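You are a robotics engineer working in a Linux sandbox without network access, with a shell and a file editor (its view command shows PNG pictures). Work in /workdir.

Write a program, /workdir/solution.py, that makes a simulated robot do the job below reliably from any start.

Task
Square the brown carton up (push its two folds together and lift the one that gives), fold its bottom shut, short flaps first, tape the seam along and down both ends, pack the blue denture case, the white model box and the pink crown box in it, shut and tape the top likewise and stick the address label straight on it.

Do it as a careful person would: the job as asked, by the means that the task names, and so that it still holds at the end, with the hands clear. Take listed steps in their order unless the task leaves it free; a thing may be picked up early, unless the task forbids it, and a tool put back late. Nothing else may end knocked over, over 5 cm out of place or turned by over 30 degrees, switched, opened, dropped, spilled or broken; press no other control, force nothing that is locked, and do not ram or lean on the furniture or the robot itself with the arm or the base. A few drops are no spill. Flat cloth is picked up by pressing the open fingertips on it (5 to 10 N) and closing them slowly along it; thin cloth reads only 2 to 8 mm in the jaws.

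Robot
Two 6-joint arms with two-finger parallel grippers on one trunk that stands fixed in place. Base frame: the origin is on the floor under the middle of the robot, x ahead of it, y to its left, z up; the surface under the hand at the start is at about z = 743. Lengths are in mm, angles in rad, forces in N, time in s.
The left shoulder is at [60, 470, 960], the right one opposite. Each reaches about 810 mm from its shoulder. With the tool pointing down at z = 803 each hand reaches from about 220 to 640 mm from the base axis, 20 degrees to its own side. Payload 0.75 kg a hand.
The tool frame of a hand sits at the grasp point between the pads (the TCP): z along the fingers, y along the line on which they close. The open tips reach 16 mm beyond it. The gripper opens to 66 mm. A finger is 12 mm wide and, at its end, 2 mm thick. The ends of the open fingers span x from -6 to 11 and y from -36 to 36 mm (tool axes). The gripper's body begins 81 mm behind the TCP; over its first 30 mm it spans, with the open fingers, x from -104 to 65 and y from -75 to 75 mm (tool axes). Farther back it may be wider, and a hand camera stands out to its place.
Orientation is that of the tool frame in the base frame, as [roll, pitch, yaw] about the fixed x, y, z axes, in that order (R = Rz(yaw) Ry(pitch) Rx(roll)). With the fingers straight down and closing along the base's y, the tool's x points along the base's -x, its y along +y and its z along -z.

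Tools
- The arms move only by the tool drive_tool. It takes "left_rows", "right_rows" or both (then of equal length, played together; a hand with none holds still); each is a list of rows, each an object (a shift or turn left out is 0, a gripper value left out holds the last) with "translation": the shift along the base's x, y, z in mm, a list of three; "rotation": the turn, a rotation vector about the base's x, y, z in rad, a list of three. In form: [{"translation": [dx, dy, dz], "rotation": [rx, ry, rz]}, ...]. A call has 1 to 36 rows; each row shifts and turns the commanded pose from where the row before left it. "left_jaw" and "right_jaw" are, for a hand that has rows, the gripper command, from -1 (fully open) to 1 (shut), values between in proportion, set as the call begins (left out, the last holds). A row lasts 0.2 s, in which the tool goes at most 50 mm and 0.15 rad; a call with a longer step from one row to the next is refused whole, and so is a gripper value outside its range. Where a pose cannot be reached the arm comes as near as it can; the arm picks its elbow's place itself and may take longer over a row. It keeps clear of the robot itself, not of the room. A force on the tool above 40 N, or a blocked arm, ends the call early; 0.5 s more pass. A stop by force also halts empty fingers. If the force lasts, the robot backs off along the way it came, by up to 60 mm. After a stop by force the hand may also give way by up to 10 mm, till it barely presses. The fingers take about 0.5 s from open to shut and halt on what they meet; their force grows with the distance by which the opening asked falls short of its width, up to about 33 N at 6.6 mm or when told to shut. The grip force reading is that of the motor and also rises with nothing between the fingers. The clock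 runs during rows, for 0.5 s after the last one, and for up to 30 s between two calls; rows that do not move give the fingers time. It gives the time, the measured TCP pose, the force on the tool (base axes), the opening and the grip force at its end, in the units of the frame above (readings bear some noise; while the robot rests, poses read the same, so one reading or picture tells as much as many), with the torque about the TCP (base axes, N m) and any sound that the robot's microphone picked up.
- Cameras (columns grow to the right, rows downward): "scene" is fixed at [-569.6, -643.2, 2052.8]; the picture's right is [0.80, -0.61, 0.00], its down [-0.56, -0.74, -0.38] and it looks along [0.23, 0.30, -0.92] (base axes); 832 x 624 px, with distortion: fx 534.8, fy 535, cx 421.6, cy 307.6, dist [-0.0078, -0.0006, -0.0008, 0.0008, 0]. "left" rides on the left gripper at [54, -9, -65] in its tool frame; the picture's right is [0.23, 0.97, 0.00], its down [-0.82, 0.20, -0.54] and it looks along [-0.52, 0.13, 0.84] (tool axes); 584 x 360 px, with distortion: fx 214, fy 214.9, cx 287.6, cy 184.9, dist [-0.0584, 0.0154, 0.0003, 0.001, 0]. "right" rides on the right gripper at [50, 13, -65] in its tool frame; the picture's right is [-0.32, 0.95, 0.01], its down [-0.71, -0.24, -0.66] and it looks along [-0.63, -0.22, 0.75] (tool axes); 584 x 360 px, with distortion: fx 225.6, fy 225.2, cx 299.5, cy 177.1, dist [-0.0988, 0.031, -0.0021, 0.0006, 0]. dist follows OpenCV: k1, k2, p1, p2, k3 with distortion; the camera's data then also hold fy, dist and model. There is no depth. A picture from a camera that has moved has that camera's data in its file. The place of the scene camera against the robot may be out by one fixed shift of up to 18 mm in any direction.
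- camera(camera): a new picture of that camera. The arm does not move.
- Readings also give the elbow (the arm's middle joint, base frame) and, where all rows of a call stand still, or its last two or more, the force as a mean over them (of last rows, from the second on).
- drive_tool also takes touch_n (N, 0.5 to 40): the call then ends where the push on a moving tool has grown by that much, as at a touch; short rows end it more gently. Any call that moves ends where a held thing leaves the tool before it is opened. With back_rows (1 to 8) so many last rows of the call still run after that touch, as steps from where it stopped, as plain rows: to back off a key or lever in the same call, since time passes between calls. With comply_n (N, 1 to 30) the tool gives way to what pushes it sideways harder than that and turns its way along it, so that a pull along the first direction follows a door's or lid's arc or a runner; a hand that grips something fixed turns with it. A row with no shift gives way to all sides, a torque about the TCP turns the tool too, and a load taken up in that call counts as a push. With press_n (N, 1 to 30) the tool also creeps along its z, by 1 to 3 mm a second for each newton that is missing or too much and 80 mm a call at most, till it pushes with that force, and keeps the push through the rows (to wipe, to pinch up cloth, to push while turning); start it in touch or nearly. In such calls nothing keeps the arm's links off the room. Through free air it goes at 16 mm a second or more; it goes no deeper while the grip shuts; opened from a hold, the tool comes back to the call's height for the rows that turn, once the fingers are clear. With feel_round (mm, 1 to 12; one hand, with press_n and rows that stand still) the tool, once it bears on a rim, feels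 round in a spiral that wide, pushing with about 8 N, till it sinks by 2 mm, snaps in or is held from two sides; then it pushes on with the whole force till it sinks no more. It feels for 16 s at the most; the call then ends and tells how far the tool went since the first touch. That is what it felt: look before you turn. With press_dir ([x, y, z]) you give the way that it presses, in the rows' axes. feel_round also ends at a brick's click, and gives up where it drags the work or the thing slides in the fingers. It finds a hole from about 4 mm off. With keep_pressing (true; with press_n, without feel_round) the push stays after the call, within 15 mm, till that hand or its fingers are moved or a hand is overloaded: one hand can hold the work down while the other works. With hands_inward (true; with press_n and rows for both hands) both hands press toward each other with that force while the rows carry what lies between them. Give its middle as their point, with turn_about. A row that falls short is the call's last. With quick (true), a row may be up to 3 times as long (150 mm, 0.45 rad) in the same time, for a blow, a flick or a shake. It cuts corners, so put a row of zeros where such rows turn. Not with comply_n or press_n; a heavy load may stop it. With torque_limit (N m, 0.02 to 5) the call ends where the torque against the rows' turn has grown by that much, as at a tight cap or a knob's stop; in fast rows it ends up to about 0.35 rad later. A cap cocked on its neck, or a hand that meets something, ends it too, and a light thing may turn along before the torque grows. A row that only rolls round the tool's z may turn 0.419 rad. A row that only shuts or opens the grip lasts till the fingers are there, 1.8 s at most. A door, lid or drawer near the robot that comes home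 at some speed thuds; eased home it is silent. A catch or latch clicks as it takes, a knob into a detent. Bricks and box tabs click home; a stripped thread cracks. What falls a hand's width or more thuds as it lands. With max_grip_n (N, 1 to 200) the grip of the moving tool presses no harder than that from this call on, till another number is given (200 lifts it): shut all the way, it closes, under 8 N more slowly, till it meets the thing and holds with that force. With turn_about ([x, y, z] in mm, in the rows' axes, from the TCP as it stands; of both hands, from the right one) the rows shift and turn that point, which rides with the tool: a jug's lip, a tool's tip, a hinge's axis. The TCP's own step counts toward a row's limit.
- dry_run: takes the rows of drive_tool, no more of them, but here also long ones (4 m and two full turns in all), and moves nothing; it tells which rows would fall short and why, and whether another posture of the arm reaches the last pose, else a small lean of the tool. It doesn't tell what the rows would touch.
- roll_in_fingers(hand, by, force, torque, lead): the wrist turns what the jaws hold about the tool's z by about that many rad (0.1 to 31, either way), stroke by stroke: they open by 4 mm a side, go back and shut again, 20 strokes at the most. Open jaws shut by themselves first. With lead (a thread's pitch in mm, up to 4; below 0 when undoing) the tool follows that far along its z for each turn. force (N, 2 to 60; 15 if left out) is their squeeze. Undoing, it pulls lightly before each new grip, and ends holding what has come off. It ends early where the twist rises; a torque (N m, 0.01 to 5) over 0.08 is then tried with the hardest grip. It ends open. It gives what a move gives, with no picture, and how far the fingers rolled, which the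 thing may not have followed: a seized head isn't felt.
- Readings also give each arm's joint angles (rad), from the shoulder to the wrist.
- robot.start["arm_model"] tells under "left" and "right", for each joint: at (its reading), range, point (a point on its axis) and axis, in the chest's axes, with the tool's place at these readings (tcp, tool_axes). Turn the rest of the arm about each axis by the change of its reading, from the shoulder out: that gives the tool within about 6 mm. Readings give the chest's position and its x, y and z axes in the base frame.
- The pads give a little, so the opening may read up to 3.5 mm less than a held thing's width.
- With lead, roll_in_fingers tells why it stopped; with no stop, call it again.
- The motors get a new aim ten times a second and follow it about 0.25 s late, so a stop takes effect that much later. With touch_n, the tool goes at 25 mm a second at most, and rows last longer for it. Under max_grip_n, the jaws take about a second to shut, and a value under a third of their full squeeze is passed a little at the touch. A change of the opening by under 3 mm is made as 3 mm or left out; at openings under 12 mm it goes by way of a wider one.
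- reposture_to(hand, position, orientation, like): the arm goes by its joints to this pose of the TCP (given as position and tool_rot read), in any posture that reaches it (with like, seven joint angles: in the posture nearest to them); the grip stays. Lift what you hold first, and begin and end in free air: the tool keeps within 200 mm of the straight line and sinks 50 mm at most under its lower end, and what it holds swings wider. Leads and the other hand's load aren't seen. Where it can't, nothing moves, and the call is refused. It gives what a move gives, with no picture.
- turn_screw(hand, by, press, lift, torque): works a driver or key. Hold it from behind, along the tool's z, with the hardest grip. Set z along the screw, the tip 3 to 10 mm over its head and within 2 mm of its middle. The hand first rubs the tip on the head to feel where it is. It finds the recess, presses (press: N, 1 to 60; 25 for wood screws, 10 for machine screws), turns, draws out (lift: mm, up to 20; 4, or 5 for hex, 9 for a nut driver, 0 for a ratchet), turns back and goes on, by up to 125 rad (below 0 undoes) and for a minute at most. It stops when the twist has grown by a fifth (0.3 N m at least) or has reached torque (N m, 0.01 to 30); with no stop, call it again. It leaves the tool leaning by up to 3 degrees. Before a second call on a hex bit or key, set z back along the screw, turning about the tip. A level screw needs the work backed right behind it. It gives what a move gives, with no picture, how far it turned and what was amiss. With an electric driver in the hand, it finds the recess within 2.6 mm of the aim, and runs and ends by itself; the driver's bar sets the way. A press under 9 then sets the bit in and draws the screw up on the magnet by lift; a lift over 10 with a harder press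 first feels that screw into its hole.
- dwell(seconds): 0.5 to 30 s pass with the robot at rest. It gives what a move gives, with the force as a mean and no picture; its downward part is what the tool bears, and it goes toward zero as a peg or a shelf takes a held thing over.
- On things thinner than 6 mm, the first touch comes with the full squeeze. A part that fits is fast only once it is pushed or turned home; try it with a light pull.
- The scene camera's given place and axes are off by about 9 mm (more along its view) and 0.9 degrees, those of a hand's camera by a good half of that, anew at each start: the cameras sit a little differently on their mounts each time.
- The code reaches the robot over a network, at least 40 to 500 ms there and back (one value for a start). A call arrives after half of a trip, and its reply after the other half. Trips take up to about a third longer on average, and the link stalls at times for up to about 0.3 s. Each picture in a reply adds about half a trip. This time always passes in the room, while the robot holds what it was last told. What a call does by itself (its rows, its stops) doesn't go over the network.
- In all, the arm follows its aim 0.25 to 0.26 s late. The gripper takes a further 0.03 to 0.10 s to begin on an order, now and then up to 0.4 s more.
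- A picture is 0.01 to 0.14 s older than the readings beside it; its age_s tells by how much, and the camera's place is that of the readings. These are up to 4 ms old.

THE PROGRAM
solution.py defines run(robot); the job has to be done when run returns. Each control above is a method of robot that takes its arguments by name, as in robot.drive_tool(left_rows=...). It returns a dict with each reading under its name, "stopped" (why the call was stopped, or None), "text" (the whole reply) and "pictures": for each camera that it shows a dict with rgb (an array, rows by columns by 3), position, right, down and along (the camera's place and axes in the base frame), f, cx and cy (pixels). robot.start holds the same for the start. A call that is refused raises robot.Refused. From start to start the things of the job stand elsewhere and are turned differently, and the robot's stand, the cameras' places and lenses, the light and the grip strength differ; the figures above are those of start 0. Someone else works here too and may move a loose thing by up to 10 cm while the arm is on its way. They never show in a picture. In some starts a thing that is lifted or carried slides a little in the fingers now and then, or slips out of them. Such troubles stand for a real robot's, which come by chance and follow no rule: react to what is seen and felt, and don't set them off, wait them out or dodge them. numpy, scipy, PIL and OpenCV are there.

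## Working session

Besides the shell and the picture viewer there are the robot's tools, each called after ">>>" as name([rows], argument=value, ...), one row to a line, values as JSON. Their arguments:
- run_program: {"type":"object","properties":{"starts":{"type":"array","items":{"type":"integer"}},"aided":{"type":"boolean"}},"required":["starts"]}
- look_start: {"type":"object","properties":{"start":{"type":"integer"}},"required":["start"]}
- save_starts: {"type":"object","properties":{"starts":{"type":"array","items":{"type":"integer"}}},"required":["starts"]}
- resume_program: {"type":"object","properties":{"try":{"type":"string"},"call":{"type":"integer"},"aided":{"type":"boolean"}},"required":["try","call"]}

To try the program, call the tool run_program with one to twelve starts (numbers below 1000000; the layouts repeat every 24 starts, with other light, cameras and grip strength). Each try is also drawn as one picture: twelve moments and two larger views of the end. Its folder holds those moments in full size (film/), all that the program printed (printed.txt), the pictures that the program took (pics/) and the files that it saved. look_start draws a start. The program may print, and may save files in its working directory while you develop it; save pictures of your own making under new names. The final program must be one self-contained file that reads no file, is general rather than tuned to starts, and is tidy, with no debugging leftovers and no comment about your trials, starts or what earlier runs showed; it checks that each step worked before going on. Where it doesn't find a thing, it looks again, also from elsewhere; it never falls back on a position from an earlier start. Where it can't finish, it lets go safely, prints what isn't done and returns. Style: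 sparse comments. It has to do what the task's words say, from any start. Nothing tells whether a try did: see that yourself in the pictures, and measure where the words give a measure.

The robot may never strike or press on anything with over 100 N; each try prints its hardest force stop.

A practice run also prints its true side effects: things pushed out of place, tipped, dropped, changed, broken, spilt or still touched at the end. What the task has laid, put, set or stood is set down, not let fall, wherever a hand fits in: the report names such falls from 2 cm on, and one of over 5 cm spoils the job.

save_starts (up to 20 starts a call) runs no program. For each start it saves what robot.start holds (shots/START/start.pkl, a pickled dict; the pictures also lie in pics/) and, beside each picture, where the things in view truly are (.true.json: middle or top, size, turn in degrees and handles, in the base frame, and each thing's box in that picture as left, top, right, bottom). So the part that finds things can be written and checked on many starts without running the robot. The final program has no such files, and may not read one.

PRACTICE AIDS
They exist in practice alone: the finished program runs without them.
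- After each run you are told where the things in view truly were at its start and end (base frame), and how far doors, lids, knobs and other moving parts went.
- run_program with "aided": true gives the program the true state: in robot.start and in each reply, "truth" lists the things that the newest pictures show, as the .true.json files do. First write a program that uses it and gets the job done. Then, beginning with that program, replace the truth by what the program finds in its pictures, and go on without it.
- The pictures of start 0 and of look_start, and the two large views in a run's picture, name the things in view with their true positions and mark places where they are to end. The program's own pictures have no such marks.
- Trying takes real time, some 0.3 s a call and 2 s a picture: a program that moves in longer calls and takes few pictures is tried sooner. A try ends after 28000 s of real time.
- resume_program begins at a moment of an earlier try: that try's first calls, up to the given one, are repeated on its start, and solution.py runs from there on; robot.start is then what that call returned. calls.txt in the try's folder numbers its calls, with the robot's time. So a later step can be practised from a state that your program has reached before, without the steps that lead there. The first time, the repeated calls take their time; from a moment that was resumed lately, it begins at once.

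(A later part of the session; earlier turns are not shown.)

```bash
cd /workdir && cat src/j_tape.py
```

```text
# ---------------------------------------------------------------- taping

def gun_arc(gun, angle, tilt, slip=-3, sunk=-4):
    """The hand that holds the lying gun up by its handle while its nose stays on the table."""
    drawn = np.clip(norm((gun.p - SHOULDER * (1, -1, 1))[:2]) - 560, 0, 140) * min(angle / 36, 1)
    return gun @ Pose(vec(10 - drawn, 36, -28) + ry(angle) @ vec(slip - 246, 0, 28 + sunk), pointing(tilt)).ahead(-13)


def gun_pose(rim, x, z, nose):
    """The gun with its roller at x and z in the plane of the seam, its nose swung from down toward the right end."""
    return rim @ Pose((x, 0, z), ry(90 - nose) @ rx(-90))


def tent_pose(rim, z):
    tilt = np.interp(norm((rim @ (-72, 0, 0) - SHOULDER)[:2]), (630, 720), (36, 54))
    return rim @ tip_at((-72, 0, z + 2), inward(-1, tilt), 8)


def rest_pose(rim, z=0):
    return rim @ tip_at((-15, -57, z + 2), inward(-1, 55, 55), 8)


def tape_votes(view, rim, along):
    """Positive where the seam looks warmer in colour than the card beside it, zero where it is out of sight."""
    down = np.maximum(abs(along) - 104, 0)
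    path = np.column_stack([np.clip(along, -104, 104), 0 * along, -down])
    normals = np.where(down[:, None] > 0, np.sign(along)[:, None] * EX, UP) @ rim.R.T
    facing = np.maximum((unit(view.pose.p - rim @ path) * normals).sum(1), 0)
    tone, seen = view.pick(view.tone, rim @ (path + vec(-12, -6, 6, 12, -44, -36, 36, 44)[:, None, None] * EY))
    warmth = np.ma.array(tone[..., 1:].sum(-1), mask=~seen)
    return seen[:4].all(0) * facing ** 2 * (warmth[:4].mean(0) - warmth[4:].mean(0) - 0.2).filled(0)


SHOWN = 60, 85, -20
DRIFT = 5  # pressing on an end wall swings the gun sideways in the fingers
ASIDE = 0, 10, -10, 19, -19
RUNNING = 'rip, rip'
STROKES = {-1: ((-120, -44, -2), (-138, 20, -25), (30, 10, -30), SHOWN),
           1: ((22, 10, -30), SHOWN, (128, 10, -86), (114, -26, -88), (225, -20, -74))}


class Taping(Bench):
    def taping_ways(self, rim, x=HeldGun.x, stops=STROKES[-1] + STROKES[1][2:]):
        grip = HeldGun.grip(x)
        return [{self.left: [tent_pose(rim, 60), tent_pose(rim, 0)], self.right: [gun_pose(rim, *stop) @ grip for stop in stops]},
                {self.left: [rest_pose(rim, 60), rest_pose(rim)]}]

    def gun_room(self, rim):
        """How far the hand that takes the gun stays from the carton."""
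        hand = gun_arc(self.gun.level(self.gun.x), 0, 5)
        return clearance(carried(hand, PALM), [Block(rim.raised(-50), (LENGTH + 8, WIDTH + 8, 200))])

    def carry_gun(self, play=0):
        grips = [self.held.grip(changed(self.held.x, 3, self.held.x[3] + d)) for d in {-play, 0, play}]
        self.right.load = np.vstack([carried(grip.inv(), self.held.bulk) for grip in grips])

    def take_gun(self):
        """Stands the gun on its nose and lifts it by the end of its handle."""
        right, gun = self.right, self.gun
        trace('gun room', round(self.gun_room(self.carton.rim)))
        self.held = HeldGun(right)
        if gun.name not in self.things:
            self.search(gun)

        def plan(tilts):
            place, roll = gun.level(gun.x), Pose(R=rz(180 * (gun.x[4] > 90)))
            arc = [gun_arc(place, a, np.interp(a, (0, 40, 90), tilts)) @ roll for a in range(0, 91, 10)]
            return [arc[0].raised(110), arc[0].raised(45)] + arc + [arc[-1].raised(60)]

        tilts, _ = choose(((5, 15, 49), (5, 10, 25), (0, 0, 0), (-5, -15, -35), (25, 35, 55)), lambda t: right.plan(plan(t))[0], 0)
        self.reach({right: plan(tilts)}, 46)
        for above in (45, 26):
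            self.move({right: plan(tilts)[2].raised(above)})
            self.confirm(gun, right)
        way = plan(tilts)
        for pose in (way[2].raised(26), way[2]):
            self.move({right: pose}, 10)
            self.settle(right)
        self.jaws({right: 0}, 4, max_grip_n=200)
        if not 15 < right.width < 30:
            self.jaws({right: 50})
            raise Failed('the fingers have missed the tape gun')
        del self.things[gun.name]
        right.least_width, gun.tumbled = 15, True
        for right.weight, part in ((3, way[3:7]), (0, way[7:-1]), (4.5, way[-1:])):
            self.move({right: part}, 18, hold=1)
        self.carry_gun(12 + abs(49 - tilts[-1] * cosd(gun.x[4])))
        self.station(self.left, y=350)

    def present_gun(self):
        """Holds the gun upright over the carton, or as near to it as the arm reaches. Returns the rim moved under it."""
        right, rim, grip = self.right, self.carton.rim, self.held.grip(self.held.x)
        shown = lambda place: gun_pose(place, *SHOWN) @ grip
        place, _ = choose((rim @ Pose((d, -d, 0)) for d in range(0, 121, 15)), lambda place: right.plan([shown(place)])[0])
        if norm(shown(place).p - right.goal.p) < 260 and shown(place).angle_to(right.goal) < 0.9:
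            self.guide(place, [SHOWN], step=25)
        else:
            self.go(right, right.plan([shown(place)] + self.taping_ways(rim)[0][right])[1][0])
        return place

    def swing_gun(self, least, most):
        """Tilts the hand until the gun's weight has swung it into that range against the friction of the fingers."""
        right, friction, way, inset = self.right, 17, 0, min((most - least) / 2, 6)
        self.measure_gun()
        for _ in range(6):
            if least <= self.held.x[3] <= most:
                break
            short = np.clip(self.held.x[3], least + inset, most - inset) - self.held.x[3]
            friction, way = friction + np.clip(short * way, -4, 8), np.sign(short)
            pivot = Pose(right.goal.ahead(-120 if way > 0 else -HAND).p, self.carton.rim.R)
            tilted = pivot @ Pose(R=rx(short + friction * way)) @ pivot.inv() @ right.goal
            self.move({right: tilted.raised(30 * (way < 0))}, spin=0.06, hold=3)
            self.measure_gun()

    def swing_range(self, end):
        """The arm reaches further with more swing, but the fingers hold the gun more firmly with less."""
        reach = lambda swing: self.right.plan(
            self.taping_ways(self.carton.rim, changed(HeldGun.x, 3, swing), STROKES[end])[0][self.right])[0]
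        least, _ = choose(range(119 - 7 * end, 147, 2), reach, 5)
        trace('range', end, least, round(_))
        return least, max(least + 7, 138)

    def lay_gun(self):
        """Sets the gun down on its nose, too slanted to stand, and lowers its handle."""
        right, place, (slip, _, sunk, swing) = self.right, self.gun.pose(self.gun_home), self.held.x[:4]

        def lowering(steeper, last):
            tilts = last, swing + steeper - 62, swing + steeper - 70
            arc = [gun_arc(place, a, np.interp(a, (0, 60, 70), tilts), slip, sunk) for a in range(70, -1, -5)]
            return [Pose(arc[0].p + place.R @ vec(-60, 0, 65), place.R @ pointing(swing - 86)), arc[0].raised(55)] + arc

        def suits(way):
            margin, track = right.plan(way[1:], self.around(), 46)
            return min(margin, 100 * (1.9 - abs(track[0][3])), right.plan(way[:1])[0] + 5)

        right.load = NO_LOAD
        way, _ = choose((lowering(steeper, last) for steeper in (0, 8, 16) for last in (40, 50, 30, 58, 20, 10, 0)), suits, 15)
        trace('lay', round(_), [round(deg(np.arccos(-p.R[2, 2]))) for p in (way[0], way[2], way[-1])])
        self.carry_gun(12)
        self.go(right, min(right.ik(way[0]), key=lambda q: abs(q[3])))
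        self.carry_gun()
        self.reach({right: way[1:]})
        self.settle(right, within=3)
        for right.weight, part, step in ((3, way[2:3], 8), (1, way[3:7], 14), (1, way[7:], 18)):
            if norm(right.lag) > 22:
                raise Failed('the tape gun does not lie down')
            self.move({right: part}, step, hold=1)
        right.unload()
        self.jaws({right: 46})
        self.lift(50, right)
        self.put(self.gun, self.gun_home)
        self.gun.tumbled = False

    def measure_gun(self):
        """Shows the gun to the left hand's camera."""
        place, views = self.present_gun(), []
        for attempt in range(3):
            views += self.look(place @ (40, 0, 135), [self.left], 370, attempt, (24, 16, 34))
            if attempt:
                x, share = self.held.find(views)
                trace('held', x.round(), round(share, 2), true_grip(self))
                if share > SURE:
                    self.held.x = x
                    self.carry_gun()
                    self.present_gun()
                    return
        raise Failed('the tape gun is not to be seen in the hand')

    def guide(self, rim, stops, push=(0, 0), step=8, pry=None, hold=0):
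        """Takes the roller through the stops. Returns what was heard."""
        if pry is not None:
            self.held.x[4] = pry
        grip, self.heard = self.held.grip(self.held.x), ''
        way = filled([self.right.goal @ grip.inv()] + [gun_pose(rim, *stop) for stop in stops], 500, 0.08)
        self.move({self.right: [gun @ grip for gun in way[1:]]}, step, hold=hold,
                  pushes={self.right: rim.R @ vec(push[0], 0, push[1])})
        return self.heard

    def stroke(self, rim, start, *stops):
        """Rolls along the top, and again to either side until tape is heard to come off all the way. Returns that line."""
        right, taken = self.right, None
        for y, force in zip(ASIDE, (8, 9, 10, 12, 12)):
            line = rim @ Pose(EY * y)
            self.guide(line, [changed(start, 1, 26)], step=14)
            self.settle(right, within=2)
            heard = self.guide(line, [start], (0, -force), 6, hold=4)
            if right.lag[2] > 8 and start[0] < 0:  # the roller has gone over the edge
                rim = rim @ Pose(8 * EX)
            elif 'rip' in heard:
                taken = line
                if self.guide(line, stops, (1, -force - 1), 6).endswith(RUNNING):
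                    break
            trace('stroke again')
            self.move({right: right.goal.raised(25)}, 10, pushes={right: NONE})
        return taken

    def climb(self, rim):
        """Rolls up the left end in the same way, and lifts the roller over the edge. Returns the line that it kept to."""
        for y in ASIDE:
            line = rim @ Pose(EY * y)
            self.guide(line, [(-132, -43, -6)], pry=min(self.held.x[4], 1))
            self.settle(self.right, within=2)
            if 'rip' in self.guide(line, [(-114, -43, -5)], (5, 0), 6, 9.5, 4):
                line = line @ Pose(EY * DRIFT * 1.6)
                if self.guide(line, [(-114, -5, -14)], (5, 0), 5, 11, 1).endswith(RUNNING):
                    break
            trace('climb again')
        else:
            line = rim
        self.guide(line, [(-124, 0, -16), (-114, 24, -16)], step=12, pry=1)
        return line

    def hold_flaps(self):
        left, rim = self.left, self.carton.rim
        self.reach({left: [tent_pose(rim, 75).ahead(-30), tent_pose(rim, 0)]}, OPEN)
        self.move({left: tent_pose(rim, 55)})
        self.settle(left)
        self.move({left: tent_pose(rim, 18)}, 6, pushes={left: -8 * UP})
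        self.move({left: tent_pose(rim, 0)}, 6, pushes={left: -14 * UP}, gaps={left: 36}, hold=2)

    def hold_edge(self):
        left, rim = self.left, self.carton.rim
        self.reach({left: [rest_pose(rim, 30).ahead(-40), rest_pose(rim)]}, 14)
        self.move({left: rest_pose(rim, 16)})
        self.settle(left, within=2)
        self.move({left: rest_pose(rim)}, 5, pushes={left: -14 * UP}, hold=1)

    def let_go(self):
        self.move({self.left: [self.left.goal.raised(25), self.left.goal.raised(50).ahead(-50)]}, 12, pushes={self.left: NONE})

    def tape_right(self):
        """Tapes from the middle of the seam over the right end and down."""
        rim = self.carton.rim
        beside = lambda x, z: [(x, z, max(self.floor + 58 - rim.p[2] - z, 0) / 4.1 - 82)]  # keeps the hand above low things
        self.hold_flaps()
        if line := self.stroke(rim, (22, 12, -30), (50, 12, -18), (114, 12, -18)):
            self.guide(line, [(132, 16, -35), (132, 6, -82)], step=14, pry=-3)
            line = line @ Pose(-EY * DRIFT)
            for z in (-24, -42, -60):
                self.guide(line, beside(128, z))
                self.settle(self.right, within=2)
                self.guide(line, beside(114, z), (-5, 0), 6, -6, 3)
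                trace('wall', z, round(self.right.lag @ rim.R[:, 0]), self.heard)
                if self.right.lag @ rim.R[:, 0] < 3 or z == -60:
                    break
                self.guide(line, beside(128, z), pry=-3)
            self.guide(line, beside(114, max(z - 34, -76, self.floor + 38 - rim.p[2])), (-6, 0), 4, hold=1)
            self.guide(rim, [(150, -45, -76), (225, -35, -68), (215, 70, -30)], step=14)
        self.let_go()

    def tape_left(self):
        """Tapes up the left end and along the seam."""
        rim = self.carton.rim
        self.hold_edge()
        self.guide(rim, [(-100, 50, -28), (-138, 20, -25), (-138, -10, -15)], step=25)
        self.stroke(self.climb(rim @ Pose(EY * DRIFT)), (-83, 12, -16), (56, 12, -16))
        self.guide(rim, [(60, 60, -30), (180, 70, -30)], step=20)
        self.let_go()

    def bare_spots(self):
        """The places along the seam and down the ends, from the middle, that show no tape."""
        self.carton.taped = True
        self.put(self.carton, changed(self.carton.x, range(5, 9), 90))
        views, rim = self.locate_carton(), self.carton.rim
        along = np.array([s for s in range(-144, 145, 4) if not 96 < abs(s) < 112])
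        for attempt, away in ((2, 300), (0, 370), (1, 370)):
            for arm in self.free_arms():
                views += self.look(rim @ (-104 * arm.side, 0, -25), [arm], away, attempt, (40, 48, 32))
            votes = sum(tape_votes(view, rim, along) for view in views)
            if votes.all() or len(self.right.load):
                break
            trace('unseen', along[votes == 0])
        self.carton.taped = (votes[abs(along) < 100] > 0).mean() > 0.28
        return along[votes <= 0]

    def tape_ends(self, ends):
        if not len(self.right.load):
            self.take_gun()
        for end in ends:
            self.swing_gun(*self.swing_range(end))
            self.locate_carton()
            (self.tape_right if end > 0 else self.tape_left)()
            if not self.carton.taped:
                self.bare_spots()
            if not self.carton.taped:
                raise Failed('the tape does not take')

    def put_gun_away(self):
        for step in 3 * [lambda: self.swing_gun(130, 158), self.lay_gun]:
            if len(self.right.load):
                self.attempt(step)

    def tape(self):
        ends = [1, -1]
        for attempt in range(7):
            if self.attempt(lambda: self.tape_ends(ends)) or attempt % 2 and len(self.right.load):
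                self.put_gun_away()
            if not len(self.right.load):
                self.attempt(lambda: self.search(self.gun))
                bare = self.bare_spots()
                trace('bare', bare)
                if not (ends := [end for end in (1, -1) if (end * (bare - 30) > 0).any()]):
                    break
        else:
            raise Failed('the tape does not cover the seam')
        astray = norm(wrap(self.gun.x - self.gun_home, 360)) > 30
        if self.gun.tumbled and astray and self.attempt(self.take_gun):
            self.put_gun_away()
```

```bash
cd /workdir && export OMP_NUM_THREADS=1 && time python3 mc.py 1 224 103 2>&1 | tail -20
```

```text
1 224 1154s cpu 39 sl 2
1 103 1161s cpu 39 sl 1
real	1m19.005s
user	1m18.455s
sys	0m0.322s
```

```bash
cd /workdir && export OMP_NUM_THREADS=1 && ls exp/more.py 2>/dev/null; ./go.sh "$(cat ALL) finish" && tail -3 solution.py && cat src/z_dev.py | head -110
```

```text
    c, h = job.right.pose.inv() @ vec(*t['centre']), job.right.pose.inv() @ vec(*t['handles'][0]); d = c - h
    return 'true swing %.0f pry %.0f h %s' % (deg(np.arctan2(d[2], -d[0])), deg(np.arcsin(d[1] / norm(d)) - np.arctan2(17, 93)), h.round())
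def run(robot): dev(robot,'''survey clear_space square stand_on_top keep_in_reach fold_flaps keep_in_reach tape lay_on_side stand_upright pack keep_in_reach fold_flaps keep_in_reach tape stick_label finish''','')
import pickle, time, os, sys, traceback
np.set_printoptions(precision=1, suppress=True, linewidth=170)
class Spy:
    def __init__(s, robot, n=0, T=None):
        s.r = robot; s.start = robot.start; s.Refused = robot.Refused; s.n = n; s.T = T or {}; s.now = {}; s.fresh = set(); s.t0 = time.time()
        s.note(robot.start); s.last = robot.start; s.file = open('log.txt', 'w')
    def note(s, o):
        if o.get('truth') is not None:
            s.now = {t['name']: t for t in o['truth']}; s.T.update(s.now); s.fresh |= set(s.now)
    def log(s, *a): print('#%d' % s.n, *a, file=s.file, flush=True)
    def __getattr__(s, name):
        if name.startswith('__'): raise AttributeError(name)
        def f(**kw):
            s.n += 1
            try: o = getattr(s.r, name)(**kw)
            except s.Refused as e:
                s.log('REFUSED', name, e); raise
            s.note(o)
            if name in ('drive_tool', 'reposture_to'):
                s.last = o; s.fresh = set()
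                extra = [l for l in o['text'].split('\n') if l and not l.startswith(('left_', 'right_', 'left joints', 'right joints', 'chest', 'time', 'stops so far'))]
                if extra: s.log('  ', ' | '.join(extra)[:200])
            return o
        return f
    def state(s):
        out = []
        for n, t in s.now.items():
            if 'carton' in n and 'leaflet' not in n and 'inside' not in n and t.get('size', [0])[0] < 250:
                n = ''.join('k' if w == 'back' else w[0] for w in n.split()[2:] if w != 'flap') or 'C'
                if n in ('kw', 'rw') or abs(t.get('now', 9)) < 2: continue
                out.append('%s=%d' % (n, t['now']) if 'now' in t else '%s=%s y%d t%d' % (n, [int(v) for v in t['centre']], t['yaw'], t['tilt']))
        return ' '.join(sorted(out))
class Pk(pickle.Pickler):
    def persistent_id(s, o):
        if isinstance(o, type) and globals().get(o.__name__) is o and o is not Rotation: return o.__name__
        if isinstance(o, Spy): return '@robot'
class Un(pickle.Unpickler):
    def persistent_load(s, n): return globals().get('spy') if n == '@robot' else globals()[n]
def dump(o, name):
    with open(name, 'wb') as f: Pk(f, 4).dump(o)
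def undump(name):
    o = Un(open(name, 'rb')).load(); job = o[0] if isinstance(o, tuple) else o
    if isinstance(job, Job) and not hasattr(job, 'gun_home'):
        job.gun_home, job.in_hand = job.gun.x, None; job.packed = {b: vec(39 * s, 0, 0) for b, s in getattr(job, 'packed', {}).items()}
        for a in job.arms: a.least_width = -1
        for b, (s, r, p, d) in zip(job.boxes, (((83,57,38),8,(.625,.425,0),(3,4,2)),((78,54,46),0,(1,.3,.35),0),((45,37,25),4.5,(.74,.415,0),(0,1,2)))):
            b.size, b.radius, b.patch, b.tumbled, b.upright = vec(*s), r, p, False, True; b.x[4:] += d
    if isinstance(job, Job) and job.gun.x is not None and len(job.gun.x) == 4:
        job.gun.x = vec(*job.gun.x, 0, 0); job.gun_home = job.gun.x if job.gun_home is None else vec(*job.gun_home[:4], 0, 0)
        if hasattr(job, 'held'): job.held.x = job.held.x - vec(0, 0, 4 * ('x' in job.held.__dict__), 0, 0, 0)
    if isinstance(job, Job):
        for a in job.arms: a.__dict__.setdefault('adrift', False)
    return o
def trace(*a):
    if 'spy' not in globals(): return print(*a)
    if a[0] == 'bare': a = ('bare', *['%d..%d' % (g[0], g[-1]) for g in np.split(a[1], np.flatnonzero(np.diff(a[1]) > 4) + 1) if len(g)])
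    spy.log('>', *a)
    if a[0] == 'FAILED': print(spy.n, *a)
View.__getstate__ = lambda s: {k: v for k, v in s.__dict__.items() if k not in ('tone', 'lines', 'features')}
def instrument():
    acc, pic = Bench.accept, Bench.pictures
    def accept(s, thing, x, score):
        if s.space is not None or score < .5: trace('see', thing.name.split()[0], ' '.join('%.0f' % v for v in x), '%.2f' % score, spy.state() if thing is s.carton else [(t['centre'], t['yaw']) for n, t in spy.now.items() if n.endswith(thing.name)])
        return acc(s, thing, x, score)
    def pictures(s, *arms):
        v = pic(s, *arms); spy.now = {k: spy.T[k] for k in spy.fresh}
        if s.space is not None: dump((s, v, spy.now), 'v%d.pkl' % spy.n)
        return v
    note0 = Rig.note; map0 = Bench.map_table
    Bench.map_table = lambda s, views: (dump((s, views, spy.T, None), 'views.pkl'), map0(s, views))
    def note(s, reply, moved):
        goals = {a: a.goal for a in moved}; push = {a: a.push for a in moved}; ok = note0(s, reply, moved)
        if moved and s.space is not None:
            C = frame(s.carton.x) if s.carton.lying else s.carton.rim; I = lambda v: ','.join('%.0f' % k for k in v)
            at = [f for f in traceback.extract_stack() if f.name not in Rig.__dict__ and f.name[0] != '<'][-1]
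            spy.log('%s:%d' % (at.name, at.lineno), *['%s tip %s lag %s push %s F %s w%.0f' % (a.name[0].upper(), I(C.inv() @ (a.pose @ (2.5, 0, 16))), I(C.R.T @ (goals[a].p - a.pose.p)), I(C.R.T @ push[a]), I(C.R.T @ a.force), a.width) for a in moved])
        return ok
    Bench.accept, Bench.pictures, Rig.note = accept, pictures, note
    guide0 = Taping.guide
    def guide(s, rim, stops, *a, **k):
        heard = guide0(s, rim, stops, *a, **k)
        g, w = spy.now.get('red tape gun'), spy.now.get('brown carton') or spy.T.get('brown carton')
        if g and w and stops[-1] is not SHOWN:
            n = rz(w['yaw'])[:, 1]; n = n * np.sign(n @ rim.R[:, 1]); mid = vec(*w['centre']); mid = mid - n * 72 * np.sign((mid - rim.p) @ n)
            c, h = (vec(*g['centre']) - mid) @ n, (vec(*g['handles'][0]) - mid) @ n
            model = s.carton.rim.inv() @ (s.right.pose @ s.held.grip(s.held.x).inv())
            e = np.cross(n, UP); cx, hx = (vec(*g['centre']) - mid) @ e, (vec(*g['handles'][0]) - mid) @ e
            a = np.arctan2(cx - hx, g['handles'][0][2] - g['centre'][2]) + np.arctan2(17, 93)
            heard_ = 'x %.0f z %.0f ' % (cx + 143 * np.sin(a) + 53 * np.cos(a), g['centre'][2] - w['centre'][2] - 45.5 - 143 * np.cos(a) + 53 * np.sin(a))
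            spy.log('> roller', np.round(stops[-1]).astype(int), 'aim %.0f model %.0f true y %.0f tilt %d w %.1f' % ((s.carton.rim.inv() @ rim.p)[1], model.p[1], c + (c - h) * 1.54, g['tilt'], s.right.width), true_grip(s)[5:14], heard_, heard[7:])
        return heard
    Taping.guide = guide
def dev(robot, steps, state=None):
    global spy
    spy = Spy(robot); instrument()
    if state: job, spy.n, spy.T = undump('/workdir/runs/%s.pkl' % state)
    else: job = Job(spy)
    for step in steps.split():
        try: eval('job.' + step + '()' * ('(' not in step))
        except Failed as e: trace('FAILED', step, e, [f.name + ':%d' % f.lineno for f in traceback.extract_tb(e.__traceback__)[2:]]); dump((job, spy.n, spy.T), 'fail.pkl'); break
        dump((job, spy.n, spy.T), '%d.pkl' % spy.n); trace('==', step, 'cpu %.0f' % time.process_time())
    return job
def true_grip(job):
    t = spy.now.get('red tape gun') if 'spy' in globals() else None
    if not t: return ''
    c, h = job.right.pose.inv() @ vec(*t['centre']), job.right.pose.inv() @ vec(*t['handles'][0]); d = c - h
    return 'true swing %.0f pry %.0f h %s' % (deg(np.arctan2(d[2], -d[0])), deg(np.arcsin(d[1] / norm(d)) - np.arctan2(17, 93)), h.round())
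```

>>> run_program(starts=[246,247,248,249,250,251,252,253,254,255,256,257])

```text
start 246: the program ran to its end; ended at 1967 s after 997 calls; force stops 0; side effects: none; picture: runs/099_start246/film.png
truly, at the start (base frame, mm): brown carton middle [317.0, -238.0, 742.0], turned -106.0 degrees; blue denture case middle [317.0, -43.0, 761.0], turned 133.0 degrees; brown carton inside top [279.0, -227.0, 814.0], turned -106.0 degrees; white model box middle [461.0, -47.0, 762.0], turned -129.0 degrees; pink crown box middle [449.0, 48.0, 752.0], turned -76.0 degrees; address label middle [586.0, -42.0, 816.0], turned -101.0 degrees; brown carton front top flap middle [395.0, -261.0, 742.0], turned to 0.0 degrees (shut 90.0, open 0.0); brown carton back top flap middle [356.0, -395.0, 751.0], turned to 0.0 degrees (shut 90.0, open 0.0); brown carton left top flap middle [399.0, -231.0, 748.0], turned to 0.0 degrees (shut 90.0, open 0.0); brown carton left wall middle [325.0, -209.0, 748.0], turned to 2.0 degrees (shut 90.0, open 0.0); brown carton left bottom flap middle [251.0, -187.0, 748.0], turned to 0.0 degrees (shut 90.0, open 0.0); brown carton back wall middle [278.0, -372.0, 751.0], turned to 178.0 degrees (shut 90.0, open 0.0); brown carton front bottom flap middle [239.0, -215.0, 742.0], turned to 0.0 degrees (shut 90.0, open 0.0); new pink lower denture middle [488.0, 190.0, 751.0], turned -147.0 degrees; label feeder middle [612.0, -47.0, 778.0], turned -101.0 degrees; brown carton back bottom flap middle [200.0, -350.0, 751.0], turned to 0.0 degrees (shut 90.0, open 0.0)
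truly, at the end (base frame, mm): brown carton middle [450.0, -147.0, 788.0], turned -87.0 degrees; address label middle [402.0, -152.0, 835.0], turned -176.0 degrees; blue felt cone middle [241.0, -609.0, 756.0], turned 81.0 degrees; red tape gun middle [429.0, -562.0, 769.0], turned 0.0 degrees; brown carton right top flap middle [382.0, -218.0, 830.0], turned to 90.0 degrees (shut 90.0, open 0.0); black brush wheel middle [277.0, -658.0, 746.0], turned 104.0 degrees; brown carton right wall middle [384.0, -253.0, 788.0], turned to 89.2 degrees (shut 90.0, open 0.0); white felt cone middle [152.0, -667.0, 764.0], turned 54.0 degrees; brass thumb nut middle [558.0, 272.0, 862.0], turned -119.0 degrees; white felt wheel middle [445.0, -668.0, 746.0], turned 132.0 degrees; grey felt cone middle [185.0, -708.0, 760.0], turned 123.0 degrees; brown carton back top flap middle [343.0, -154.0, 833.0], turned to 90.3 degrees (shut 90.0, open 0.0); yellow mop wheel middle [257.0, -722.0, 746.0], turned 73.0 degrees; brown carton front top flap middle [415.0, -149.0, 833.0], turned to 90.3 degrees (shut 90.0, open 0.0); articulator frame middle [543.0, 339.0, 804.0], turned -119.0 degrees; brown carton back wall middle [307.0, -156.0, 788.0], turned to 90.8 degrees (shut 90.0, open 0.0)
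truly, parts that move: brown carton front top flap turns from 90 (shut) to 0 (open) degrees: 0 at the start, -1.4 to 90.3 on the way, 90.3 at the end; brown carton back top flap turns from 90 (shut) to 0 (open) degrees: 0 at the start, -2.3 to 90.3 on the way, 90.3 at the end; brown carton left top flap turns from 90 (shut) to 0 (open) degrees: 0 at the start, 0 to 102.9 on the way, 90 at the end; brown carton left wall turns from 90 (shut) to 0 (open) degrees: 2 at the start, 2 to 135 on the way, 89.2 at the end; brown carton left bottom flap turns from 90 (shut) to 0 (open) degrees: 0 at the start, 0 to 114 on the way, 89.7 at the end; brown carton back wall turns from 90 (shut) to 0 (open) degrees: 178 at the start, 45 to 178 on the way, 90.8 at the end; brown carton front bottom flap turns from 90 (shut) to 0 (open) degrees: 0 at the start, -0.1 to 90.3 on the way, 90 at the end; brown carton back bottom flap turns from 90 (shut) to 0 (open) degrees: 0 at the start, -0.3 to 90.4 on the way, 90 at the end

start 247: the program ran to its end; ended at 2060 s after 1098 calls; force stops 0; side effects: none; picture: runs/099_start247/film.png
truly, at the start (base frame, mm): brown carton middle [402.0, -115.0, 735.0], turned -105.0 degrees; blue denture case middle [335.0, 83.0, 753.0], turned 64.0 degrees; brown carton inside top [364.0, -105.0, 806.0], turned -105.0 degrees; white model box middle [427.0, 72.0, 755.0], turned -81.0 degrees; pink crown box middle [499.0, 15.0, 745.0], turned 44.0 degrees; address label middle [605.0, 56.0, 808.0], turned -91.0 degrees; brown carton back wall middle [365.0, -250.0, 743.0], turned to 178.0 degrees (shut 90.0, open 0.0); brown carton back bottom flap middle [286.0, -229.0, 743.0], turned to 0.0 degrees (shut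 90.0, open 0.0); brown carton left wall middle [410.0, -86.0, 741.0], turned to 2.0 degrees (shut 90.0, open 0.0); brown carton back top flap middle [443.0, -272.0, 743.0], turned to 0.0 degrees (shut 90.0, open 0.0); brown carton front bottom flap middle [324.0, -94.0, 735.0], turned to 0.0 degrees (shut 90.0, open 0.0); brown carton left bottom flap middle [335.0, -66.0, 741.0], turned to 0.0 degrees (shut 90.0, open 0.0); brown carton front top flap middle [480.0, -137.0, 735.0], turned to 0.0 degrees (shut 90.0, open 0.0); brown carton left top flap middle [485.0, -107.0, 741.0], turned to 0.0 degrees (shut 90.0, open 0.0); red tape gun middle [354.0, -439.0, 762.0], turned -27.0 degrees; label feeder middle [631.0, 55.0, 770.0], turned -91.0 degrees
truly, at the end (base frame, mm): brown carton middle [431.0, -197.0, 780.0], turned -94.0 degrees; address label middle [383.0, -197.0, 828.0], turned 176.0 degrees; red tape gun middle [353.0, -437.0, 762.0], turned -26.0 degrees; blue felt cone middle [219.0, -461.0, 749.0], turned 78.0 degrees; black brush wheel middle [292.0, -543.0, 739.0], turned 94.0 degrees; brown carton right top flap middle [355.0, -259.0, 822.0], turned to 90.0 degrees (shut 90.0, open 0.0); white felt cone middle [206.0, -588.0, 757.0], turned 57.0 degrees; brown carton right wall middle [352.0, -295.0, 780.0], turned to 89.5 degrees (shut 90.0, open 0.0); yellow mop wheel middle [265.0, -627.0, 739.0], turned 76.0 degrees; brown carton back top flap middle [323.0, -191.0, 826.0], turned to 90.3 degrees (shut 90.0, open 0.0); brown carton front top flap middle [396.0, -195.0, 826.0], turned to 90.3 degrees (shut 90.0, open 0.0); brass thumb nut middle [606.0, 359.0, 857.0], turned -157.0 degrees; white felt wheel middle [481.0, -603.0, 739.0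], turned 80.0 degrees; brown carton back wall middle [288.0, -189.0, 780.0], turned to 90.5 degrees (shut 90.0, open 0.0); blue upper cast middle [633.0, 433.0, 833.0], turned -157.0 degrees; articulator top plate middle [642.0, 412.0, 852.0], turned -157.0 degrees
truly, parts that move: brown carton back wall turns from 90 (shut) to 0 (open) degrees: 178 at the start, 45 to 178 on the way, 90.5 at the end; brown carton back bottom flap turns from 90 (shut) to 0 (open) degrees: 0 at the start, -0.6 to 90.3 on the way, 90 at the end; brown carton left wall turns from 90 (shut) to 0 (open) degrees: 2 at the start, 2 to 135 on the way, 89.5 at the end; brown carton back top flap turns from 90 (shut) to 0 (open) degrees: 0 at the start, -1.5 to 90.4 on the way, 90.3 at the end; brown carton front bottom flap turns from 90 (shut) to 0 (open) degrees: 0 at the start, 0 to 90.3 on the way, 90 at the end; brown carton left bottom flap turns from 90 (shut) to 0 (open) degrees: 0 at the start, 0 to 112.5 on the way, 89.7 at the end; brown carton front top flap turns from 90 (shut) to 0 (open) degrees: 0 at the start, -1.8 to 90.4 on the way, 90.3 at the end; brown carton left top flap turns from 90 (shut) to 0 (open) degrees: 0 at the start, 0 to 103.2 on the way, 90 at the end

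start 248: the program ran to its end; ended at 2469 s after 1196 calls; force stops 0; side effects: none; picture: runs/099_start248/film.png
truly, at the start (base frame, mm): brown carton middle [405.0, -23.0, 736.0], turned -99.0 degrees; blue denture case middle [485.0, 178.0, 755.0], turned 63.0 degrees; brown carton inside top [366.0, -17.0, 808.0], turned -99.0 degrees; white model box middle [387.0, 190.0, 758.0], turned 83.0 degrees; pink crown box middle [571.0, -89.0, 747.0], turned -140.0 degrees; address label middle [641.0, 130.0, 810.0], turned -93.0 degrees; brown carton back bottom flap middle [303.0, -149.0, 745.0], turned to 0.0 degrees (shut 90.0, open 0.0); brown carton back wall middle [383.0, -162.0, 745.0], turned to 178.0 degrees (shut 90.0, open 0.0); brown carton left bottom flap middle [333.0, 18.0, 743.0], turned to 0.0 degrees (shut 90.0, open 0.0); brown carton front bottom flap middle [324.0, -11.0, 736.0], turned to 0.0 degrees (shut 90.0, open 0.0); brown carton left wall middle [409.0, 6.0, 743.0], turned to 2.0 degrees (shut 90.0, open 0.0); brown carton back top flap middle [464.0, -174.0, 745.0], turned to 0.0 degrees (shut 90.0, open 0.0); brown carton front top flap middle [485.0, -36.0, 736.0], turned to 0.0 degrees (shut 90.0, open 0.0); brown carton left top flap middle [486.0, -6.0, 743.0], turned to 0.0 degrees (shut 90.0, open 0.0); red tape gun middle [410.0, -346.0, 763.0], turned 19.0 degrees; new pink lower denture middle [558.0, 367.0, 744.0], turned -153.0 degrees
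truly, at the end (base frame, mm): brown carton middle [454.0, -102.0, 782.0], turned -88.0 degrees; address label middle [402.0, -106.0, 829.0], turned -179.0 degrees; white felt cone middle [254.0, -483.0, 759.0], turned 63.0 degrees; black brush wheel middle [344.0, -467.0, 740.0], turned 117.0 degrees; blue felt cone middle [231.0, -425.0, 751.0], turned 40.0 degrees; yellow mop wheel middle [323.0, -553.0, 740.0], turned 64.0 degrees; grey felt cone middle [208.0, -591.0, 755.0], turned 43.0 degrees; red tape gun middle [410.0, -347.0, 763.0], turned 20.0 degrees; orange towel middle [335.0, -698.0, 756.0], its own corners [[295.0, -611.0, 787.0], [213.0, -717.0, 763.0], [436.0, -812.0, 769.0], [496.0, -674.0, 774.0]], 38% lying open; steel tray middle [339.0, -700.0, 745.0], turned -100.0 degrees; brown carton right top flap middle [384.0, -171.0, 824.0], turned to 90.0 degrees (shut 90.0, open 0.0); brown carton right wall middle [386.0, -207.0, 782.0], turned to 89.4 degrees (shut 90.0, open 0.0); blue upper cast middle [628.0, 503.0, 826.0], turned -60.0 degrees; pink upper denture middle [624.0, 499.0, 801.0], turned -60.0 degrees; brass thumb nut middle [650.0, 571.0, 848.0], turned -60.0 degrees; new pink lower denture middle [558.0, 367.0, 744.0], turned -153.0 degrees
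truly, parts that move: brown carton back bottom flap turns from 90 (shut) to 0 (open) degrees: 0 at the start, 0 to 90.3 on the way, 90 at the end; brown carton back wall turns from 90 (shut) to 0 (open) degrees: 178 at the start, 45 to 178 on the way, 90.6 at the end; brown carton left bottom flap turns from 90 (shut) to 0 (open) degrees: 0 at the start, 0 to 115.3 on the way, 89.7 at the end; brown carton front bottom flap turns from 90 (shut) to 0 (open) degrees: 0 at the start, 0 to 90.3 on the way, 90 at the end; brown carton left wall turns from 90 (shut) to 0 (open) degrees: 2 at the start, 2 to 135 on the way, 89.4 at the end; brown carton back top flap turns from 90 (shut) to 0 (open) degrees: 0 at the start, -1.8 to 90.3 on the way, 90.3 at the end; brown carton front top flap turns from 90 (shut) to 0 (open) degrees: 0 at the start, -0.4 to 90.3 on the way, 90.3 at the end; brown carton left top flap turns from 90 (shut) to 0 (open) degrees: 0 at the start, 0 to 115 on the way, 90 at the end
Setback: the blue denture case is not where it was.
Setback: a thing has slipped out of the left hand.

start 249: the program ran to its end; ended at 2123 s after 1052 calls; force stops 0; side effects: none; picture: runs/099_start249/film.png
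truly, at the start (base frame, mm): brown carton middle [402.0, -114.0, 751.0], turned -24.0 degrees; blue denture case middle [553.0, 39.0, 770.0], turned -166.0 degrees; brown carton inside top [386.0, -150.0, 823.0], turned -24.0 degrees; white model box middle [387.0, 162.0, 773.0], turned 4.0 degrees; pink crown box middle [563.0, 177.0, 762.0], turned 41.0 degrees; address label middle [669.0, 135.0, 825.0], turned -97.0 degrees; brown carton left bottom flap middle [343.0, -173.0, 758.0], turned to 0.0 degrees (shut 90.0, open 0.0); brown carton front bottom flap middle [369.0, -189.0, 751.0], turned to 0.0 degrees (shut 90.0, open 0.0); brown carton left wall middle [374.0, -102.0, 758.0], turned to 2.0 degrees (shut 90.0, open 0.0); brown carton back bottom flap middle [496.0, -246.0, 760.0], turned to 0.0 degrees (shut 90.0, open 0.0); brown carton left top flap middle [406.0, -31.0, 758.0], turned to 0.0 degrees (shut 90.0, open 0.0); brown carton back wall middle [529.0, -171.0, 760.0], turned to 178.0 degrees (shut 90.0, open 0.0); brown carton front top flap middle [435.0, -40.0, 751.0], turned to 0.0 degrees (shut 90.0, open 0.0); brown carton back top flap middle [563.0, -97.0, 760.0], turned to 0.0 degrees (shut 90.0, open 0.0); red tape gun middle [497.0, -382.0, 779.0], turned 25.0 degrees; blue upper cast middle [623.0, 486.0, 841.0], turned -157.0 degrees
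truly, at the end (base frame, mm): brown carton middle [470.0, -121.0, 797.0], turned -89.0 degrees; address label middle [421.0, -123.0, 845.0], turned -178.0 degrees; blue felt cone middle [304.0, -529.0, 767.0], turned 99.0 degrees; white felt cone middle [230.0, -523.0, 775.0], turned 98.0 degrees; grey felt cone middle [254.0, -582.0, 771.0], turned 80.0 degrees; black brush wheel middle [367.0, -532.0, 756.0], turned 89.0 degrees; yellow mop wheel middle [322.0, -584.0, 756.0], turned 80.0 degrees; brass thumb nut middle [599.0, 418.0, 863.0], turned -157.0 degrees; red tape gun middle [495.0, -385.0, 779.0], turned 25.0 degrees; brown carton right top flap middle [400.0, -190.0, 839.0], turned to 90.0 degrees (shut 90.0, open 0.0); brown carton right wall middle [401.0, -226.0, 797.0], turned to 89.1 degrees (shut 90.0, open 0.0); orange towel middle [352.0, -730.0, 771.0], its own corners [[264.0, -680.0, 787.0], [229.0, -752.0, 798.0], [459.0, -829.0, 811.0], [497.0, -649.0, 791.0]], 38% lying open; white felt wheel middle [531.0, -516.0, 756.0], turned 93.0 degrees; blue upper cast middle [623.0, 486.0, 841.0], turned -157.0 degrees; articulator top plate middle [631.0, 466.0, 859.0], turned -157.0 degrees; steel tray middle [353.0, -731.0, 760.0], turned -100.0 degrees
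truly, parts that move: brown carton left bottom flap turns from 90 (shut) to 0 (open) degrees: 0 at the start, 0 to 102.2 on the way, 89.7 at the end; brown carton front bottom flap turns from 90 (shut) to 0 (open) degrees: 0 at the start, -0.1 to 90.3 on the way, 90 at the end; brown carton left wall turns from 90 (shut) to 0 (open) degrees: 2 at the start, 2 to 135 on the way, 89.1 at the end; brown carton back bottom flap turns from 90 (shut) to 0 (open) degrees: 0 at the start, -0.5 to 90.3 on the way, 90 at the end; brown carton left top flap turns from 90 (shut) to 0 (open) degrees: 0 at the start, 0 to 105.1 on the way, 90 at the end; brown carton back wall turns from 90 (shut) to 0 (open) degrees: 178 at the start, 45 to 178 on the way, 90.9 at the end; brown carton front top flap turns from 90 (shut) to 0 (open) degrees: 0 at the start, -0.9 to 90.4 on the way, 90.3 at the end; brown carton back top flap turns from 90 (shut) to 0 (open) degrees: 0 at the start, -1.2 to 90.3 on the way, 90.3 at the end

start 250: the program ran to its end; ended at 1551 s after 814 calls; force stops 1, the hardest at 40 N; side effects: none; picture: runs/099_start250/film.png
truly, at the start (base frame, mm): brown carton middle [435.0, 3.0, 732.0], turned -58.0 degrees; blue denture case middle [470.0, 315.0, 748.0], turned 81.0 degrees; brown carton inside top [401.0, -18.0, 804.0], turned -58.0 degrees; white model box middle [346.0, 183.0, 752.0], turned 146.0 degrees; pink crown box middle [483.0, 221.0, 742.0], turned 80.0 degrees; address label middle [595.0, 197.0, 805.0], turned -59.0 degrees; brown carton left bottom flap middle [353.0, -12.0, 738.0], turned to 0.0 degrees (shut 90.0, open 0.0); brown carton front bottom flap middle [366.0, -40.0, 732.0], turned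 to 0.0 degrees (shut 90.0, open 0.0); brown carton left wall middle [419.0, 29.0, 738.0], turned to 2.0 degrees (shut 90.0, open 0.0); brown carton back bottom flap middle [439.0, -158.0, 741.0], turned to 0.0 degrees (shut 90.0, open 0.0); brown carton back wall middle [508.0, -115.0, 741.0], turned to 178.0 degrees (shut 90.0, open 0.0); brown carton left top flap middle [484.0, 70.0, 738.0], turned to 0.0 degrees (shut 90.0, open 0.0); brown carton front top flap middle [504.0, 46.0, 732.0], turned to 0.0 degrees (shut 90.0, open 0.0); brown carton back top flap middle [578.0, -72.0, 741.0], turned to 0.0 degrees (shut 90.0, open 0.0); label feeder middle [618.0, 211.0, 768.0], turned -59.0 degrees; new pink lower denture middle [409.0, 446.0, 740.0], turned -110.0 degrees
truly, at the end (base frame, mm): brown carton middle [489.0, -67.0, 803.0], turned -69.0 degrees; blue denture case middle [398.0, -38.0, 763.0], turned 21.0 degrees; white model box middle [448.0, -92.0, 785.0], turned -178.0 degrees; address label middle [595.0, 197.0, 805.0], turned -59.0 degrees; brown carton right top flap middle [440.0, -140.0, 865.0], turned to 85.9 degrees (shut 90.0, open 0.0); brown carton back top flap middle [369.0, -91.0, 873.0], turned to 39.8 degrees (shut 90.0, open 0.0); brown carton right wall middle [456.0, -184.0, 832.0], turned to 89.7 degrees (shut 90.0, open 0.0); brown carton front top flap middle [470.0, -50.0, 879.0], turned to 19.4 degrees (shut 90.0, open 0.0); brown carton left top flap middle [395.0, -21.0, 827.0], turned to 85.3 degrees (shut 90.0, open 0.0); brown carton back wall middle [355.0, -118.0, 803.0], turned to 90.3 degrees (shut 90.0, open 0.0); brown carton right bottom flap middle [448.0, -163.0, 782.0], turned to 89.7 degrees (shut 90.0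, open 0.0); brown carton left wall middle [387.0, -1.0, 774.0], turned to 89.7 degrees (shut 90.0, open 0.0); red tape gun middle [428.0, -239.0, 758.0], turned 5.0 degrees; brown carton back bottom flap middle [393.0, -118.0, 760.0], turned to 90.0 degrees (shut 90.0, open 0.0); brown carton left bottom flap middle [404.0, -45.0, 744.0], turned to 89.7 degrees (shut 90.0, open 0.0); label feeder middle [618.0, 211.0, 768.0], turned -59.0 degrees
truly, parts that move: brown carton left bottom flap turns from 90 (shut) to 0 (open) degrees: 0 at the start, 0 to 104.1 on the way, 89.7 at the end; brown carton front bottom flap turns from 90 (shut) to 0 (open) degrees: 0 at the start, 0 to 90.3 on the way, 90 at the end; brown carton left wall turns from 90 (shut) to 0 (open) degrees: 2 at the start, 2 to 135 on the way, 89.7 at the end; brown carton back bottom flap turns from 90 (shut) to 0 (open) degrees: 0 at the start, -1.1 to 90.3 on the way, 90 at the end; brown carton back wall turns from 90 (shut) to 0 (open) degrees: 178 at the start, 45 to 178 on the way, 90.3 at the end; brown carton left top flap turns from 90 (shut) to 0 (open) degrees: 0 at the start, 0 to 101.5 on the way, 85.3 at the end; brown carton front top flap turns from 90 (shut) to 0 (open) degrees: 0 at the start, -14.4 to 46.2 on the way, 19.4 at the end; brown carton back top flap turns from 90 (shut) to 0 (open) degrees: 0 at the start, -1.6 to 89.4 on the way, 39.8 at the end
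Setback: a thing has slipped out of the right hand.
Setback: stopped in row 1 (right hand): the force on the tool passed its limit at 40 N (the readings are from after the stop); the commanded pose is now the measured one.
Setback: the white model box is not where it was.
814 FAILED fold_flaps the carton is not to be seen ['fold_flaps:1713', 'locate_carton:1325', 'locate:1291']

start 251: the program ran to its end; ended at 2369 s after 1105 calls; force stops 0; side effects: none; picture: runs/099_start251/film.png
truly, at the start (base frame, mm): brown carton middle [361.0, -178.0, 747.0], turned -36.0 degrees; blue denture case middle [324.0, 50.0, 764.0], turned -115.0 degrees; brown carton inside top [338.0, -210.0, 819.0], turned -36.0 degrees; white model box middle [457.0, -37.0, 766.0], turned -96.0 degrees; pink crown box middle [394.0, 22.0, 757.0], turned -102.0 degrees; address label middle [596.0, -44.0, 820.0], turned -100.0 degrees; brown carton left top flap middle [382.0, -98.0, 753.0], turned to 0.0 degrees (shut 90.0, open 0.0); brown carton back bottom flap middle [426.0, -326.0, 756.0], turned to 0.0 degrees (shut 90.0, open 0.0); brown carton front bottom flap middle [313.0, -244.0, 747.0], turned to 0.0 degrees (shut 90.0, open 0.0); brown carton left bottom flap middle [291.0, -223.0, 753.0], turned to 0.0 degrees (shut 90.0, open 0.0); brown carton front top flap middle [409.0, -112.0, 747.0], turned to 0.0 degrees (shut 90.0, open 0.0); brown carton right bottom flap middle [453.0, -341.0, 749.0], turned to -0.0 degrees (shut 90.0, open 0.0); brown carton back wall middle [474.0, -260.0, 756.0], turned to 178.0 degrees (shut 90.0, open 0.0); new pink lower denture middle [456.0, 187.0, 755.0], turned -84.0 degrees; brown carton left wall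 middle [337.0, -161.0, 753.0], turned to 2.0 degrees (shut 90.0, open 0.0); red tape gun middle [350.0, -521.0, 774.0], turned 1.0 degrees
truly, at the end (base frame, mm): brown carton middle [448.0, -154.0, 792.0], turned -85.0 degrees; address label middle [399.0, -161.0, 840.0], turned -175.0 degrees; red tape gun middle [348.0, -527.0, 774.0], turned 0.0 degrees; blue upper cast middle [514.0, 340.0, 838.0], turned -71.0 degrees; black brush wheel middle [257.0, -628.0, 751.0], turned 111.0 degrees; blue felt cone middle [194.0, -617.0, 761.0], turned 100.0 degrees; brown carton right top flap middle [382.0, -227.0, 834.0], turned to 89.9 degrees (shut 90.0, open 0.0); pink upper denture middle [509.0, 338.0, 812.0], turned -71.0 degrees; brown carton right wall middle [385.0, -262.0, 793.0], turned to 89.2 degrees (shut 90.0, open 0.0); cracked brown lower denture middle [509.0, 338.0, 794.0], turned -71.0 degrees; brown carton back top flap middle [341.0, -165.0, 838.0], turned to 90.0 degrees (shut 90.0, open 0.0); articulator frame middle [525.0, 343.0, 805.0], turned -71.0 degrees; brown carton front top flap middle [413.0, -157.0, 838.0], turned to 90.2 degrees (shut 90.0, open 0.0); white felt cone middle [191.0, -739.0, 769.0], turned 124.0 degrees; red scrap tray middle [566.0, 553.0, 756.0], turned -57.0 degrees; brown carton back wall middle [305.0, -167.0, 793.0], turned to 90.8 degrees (shut 90.0, open 0.0)
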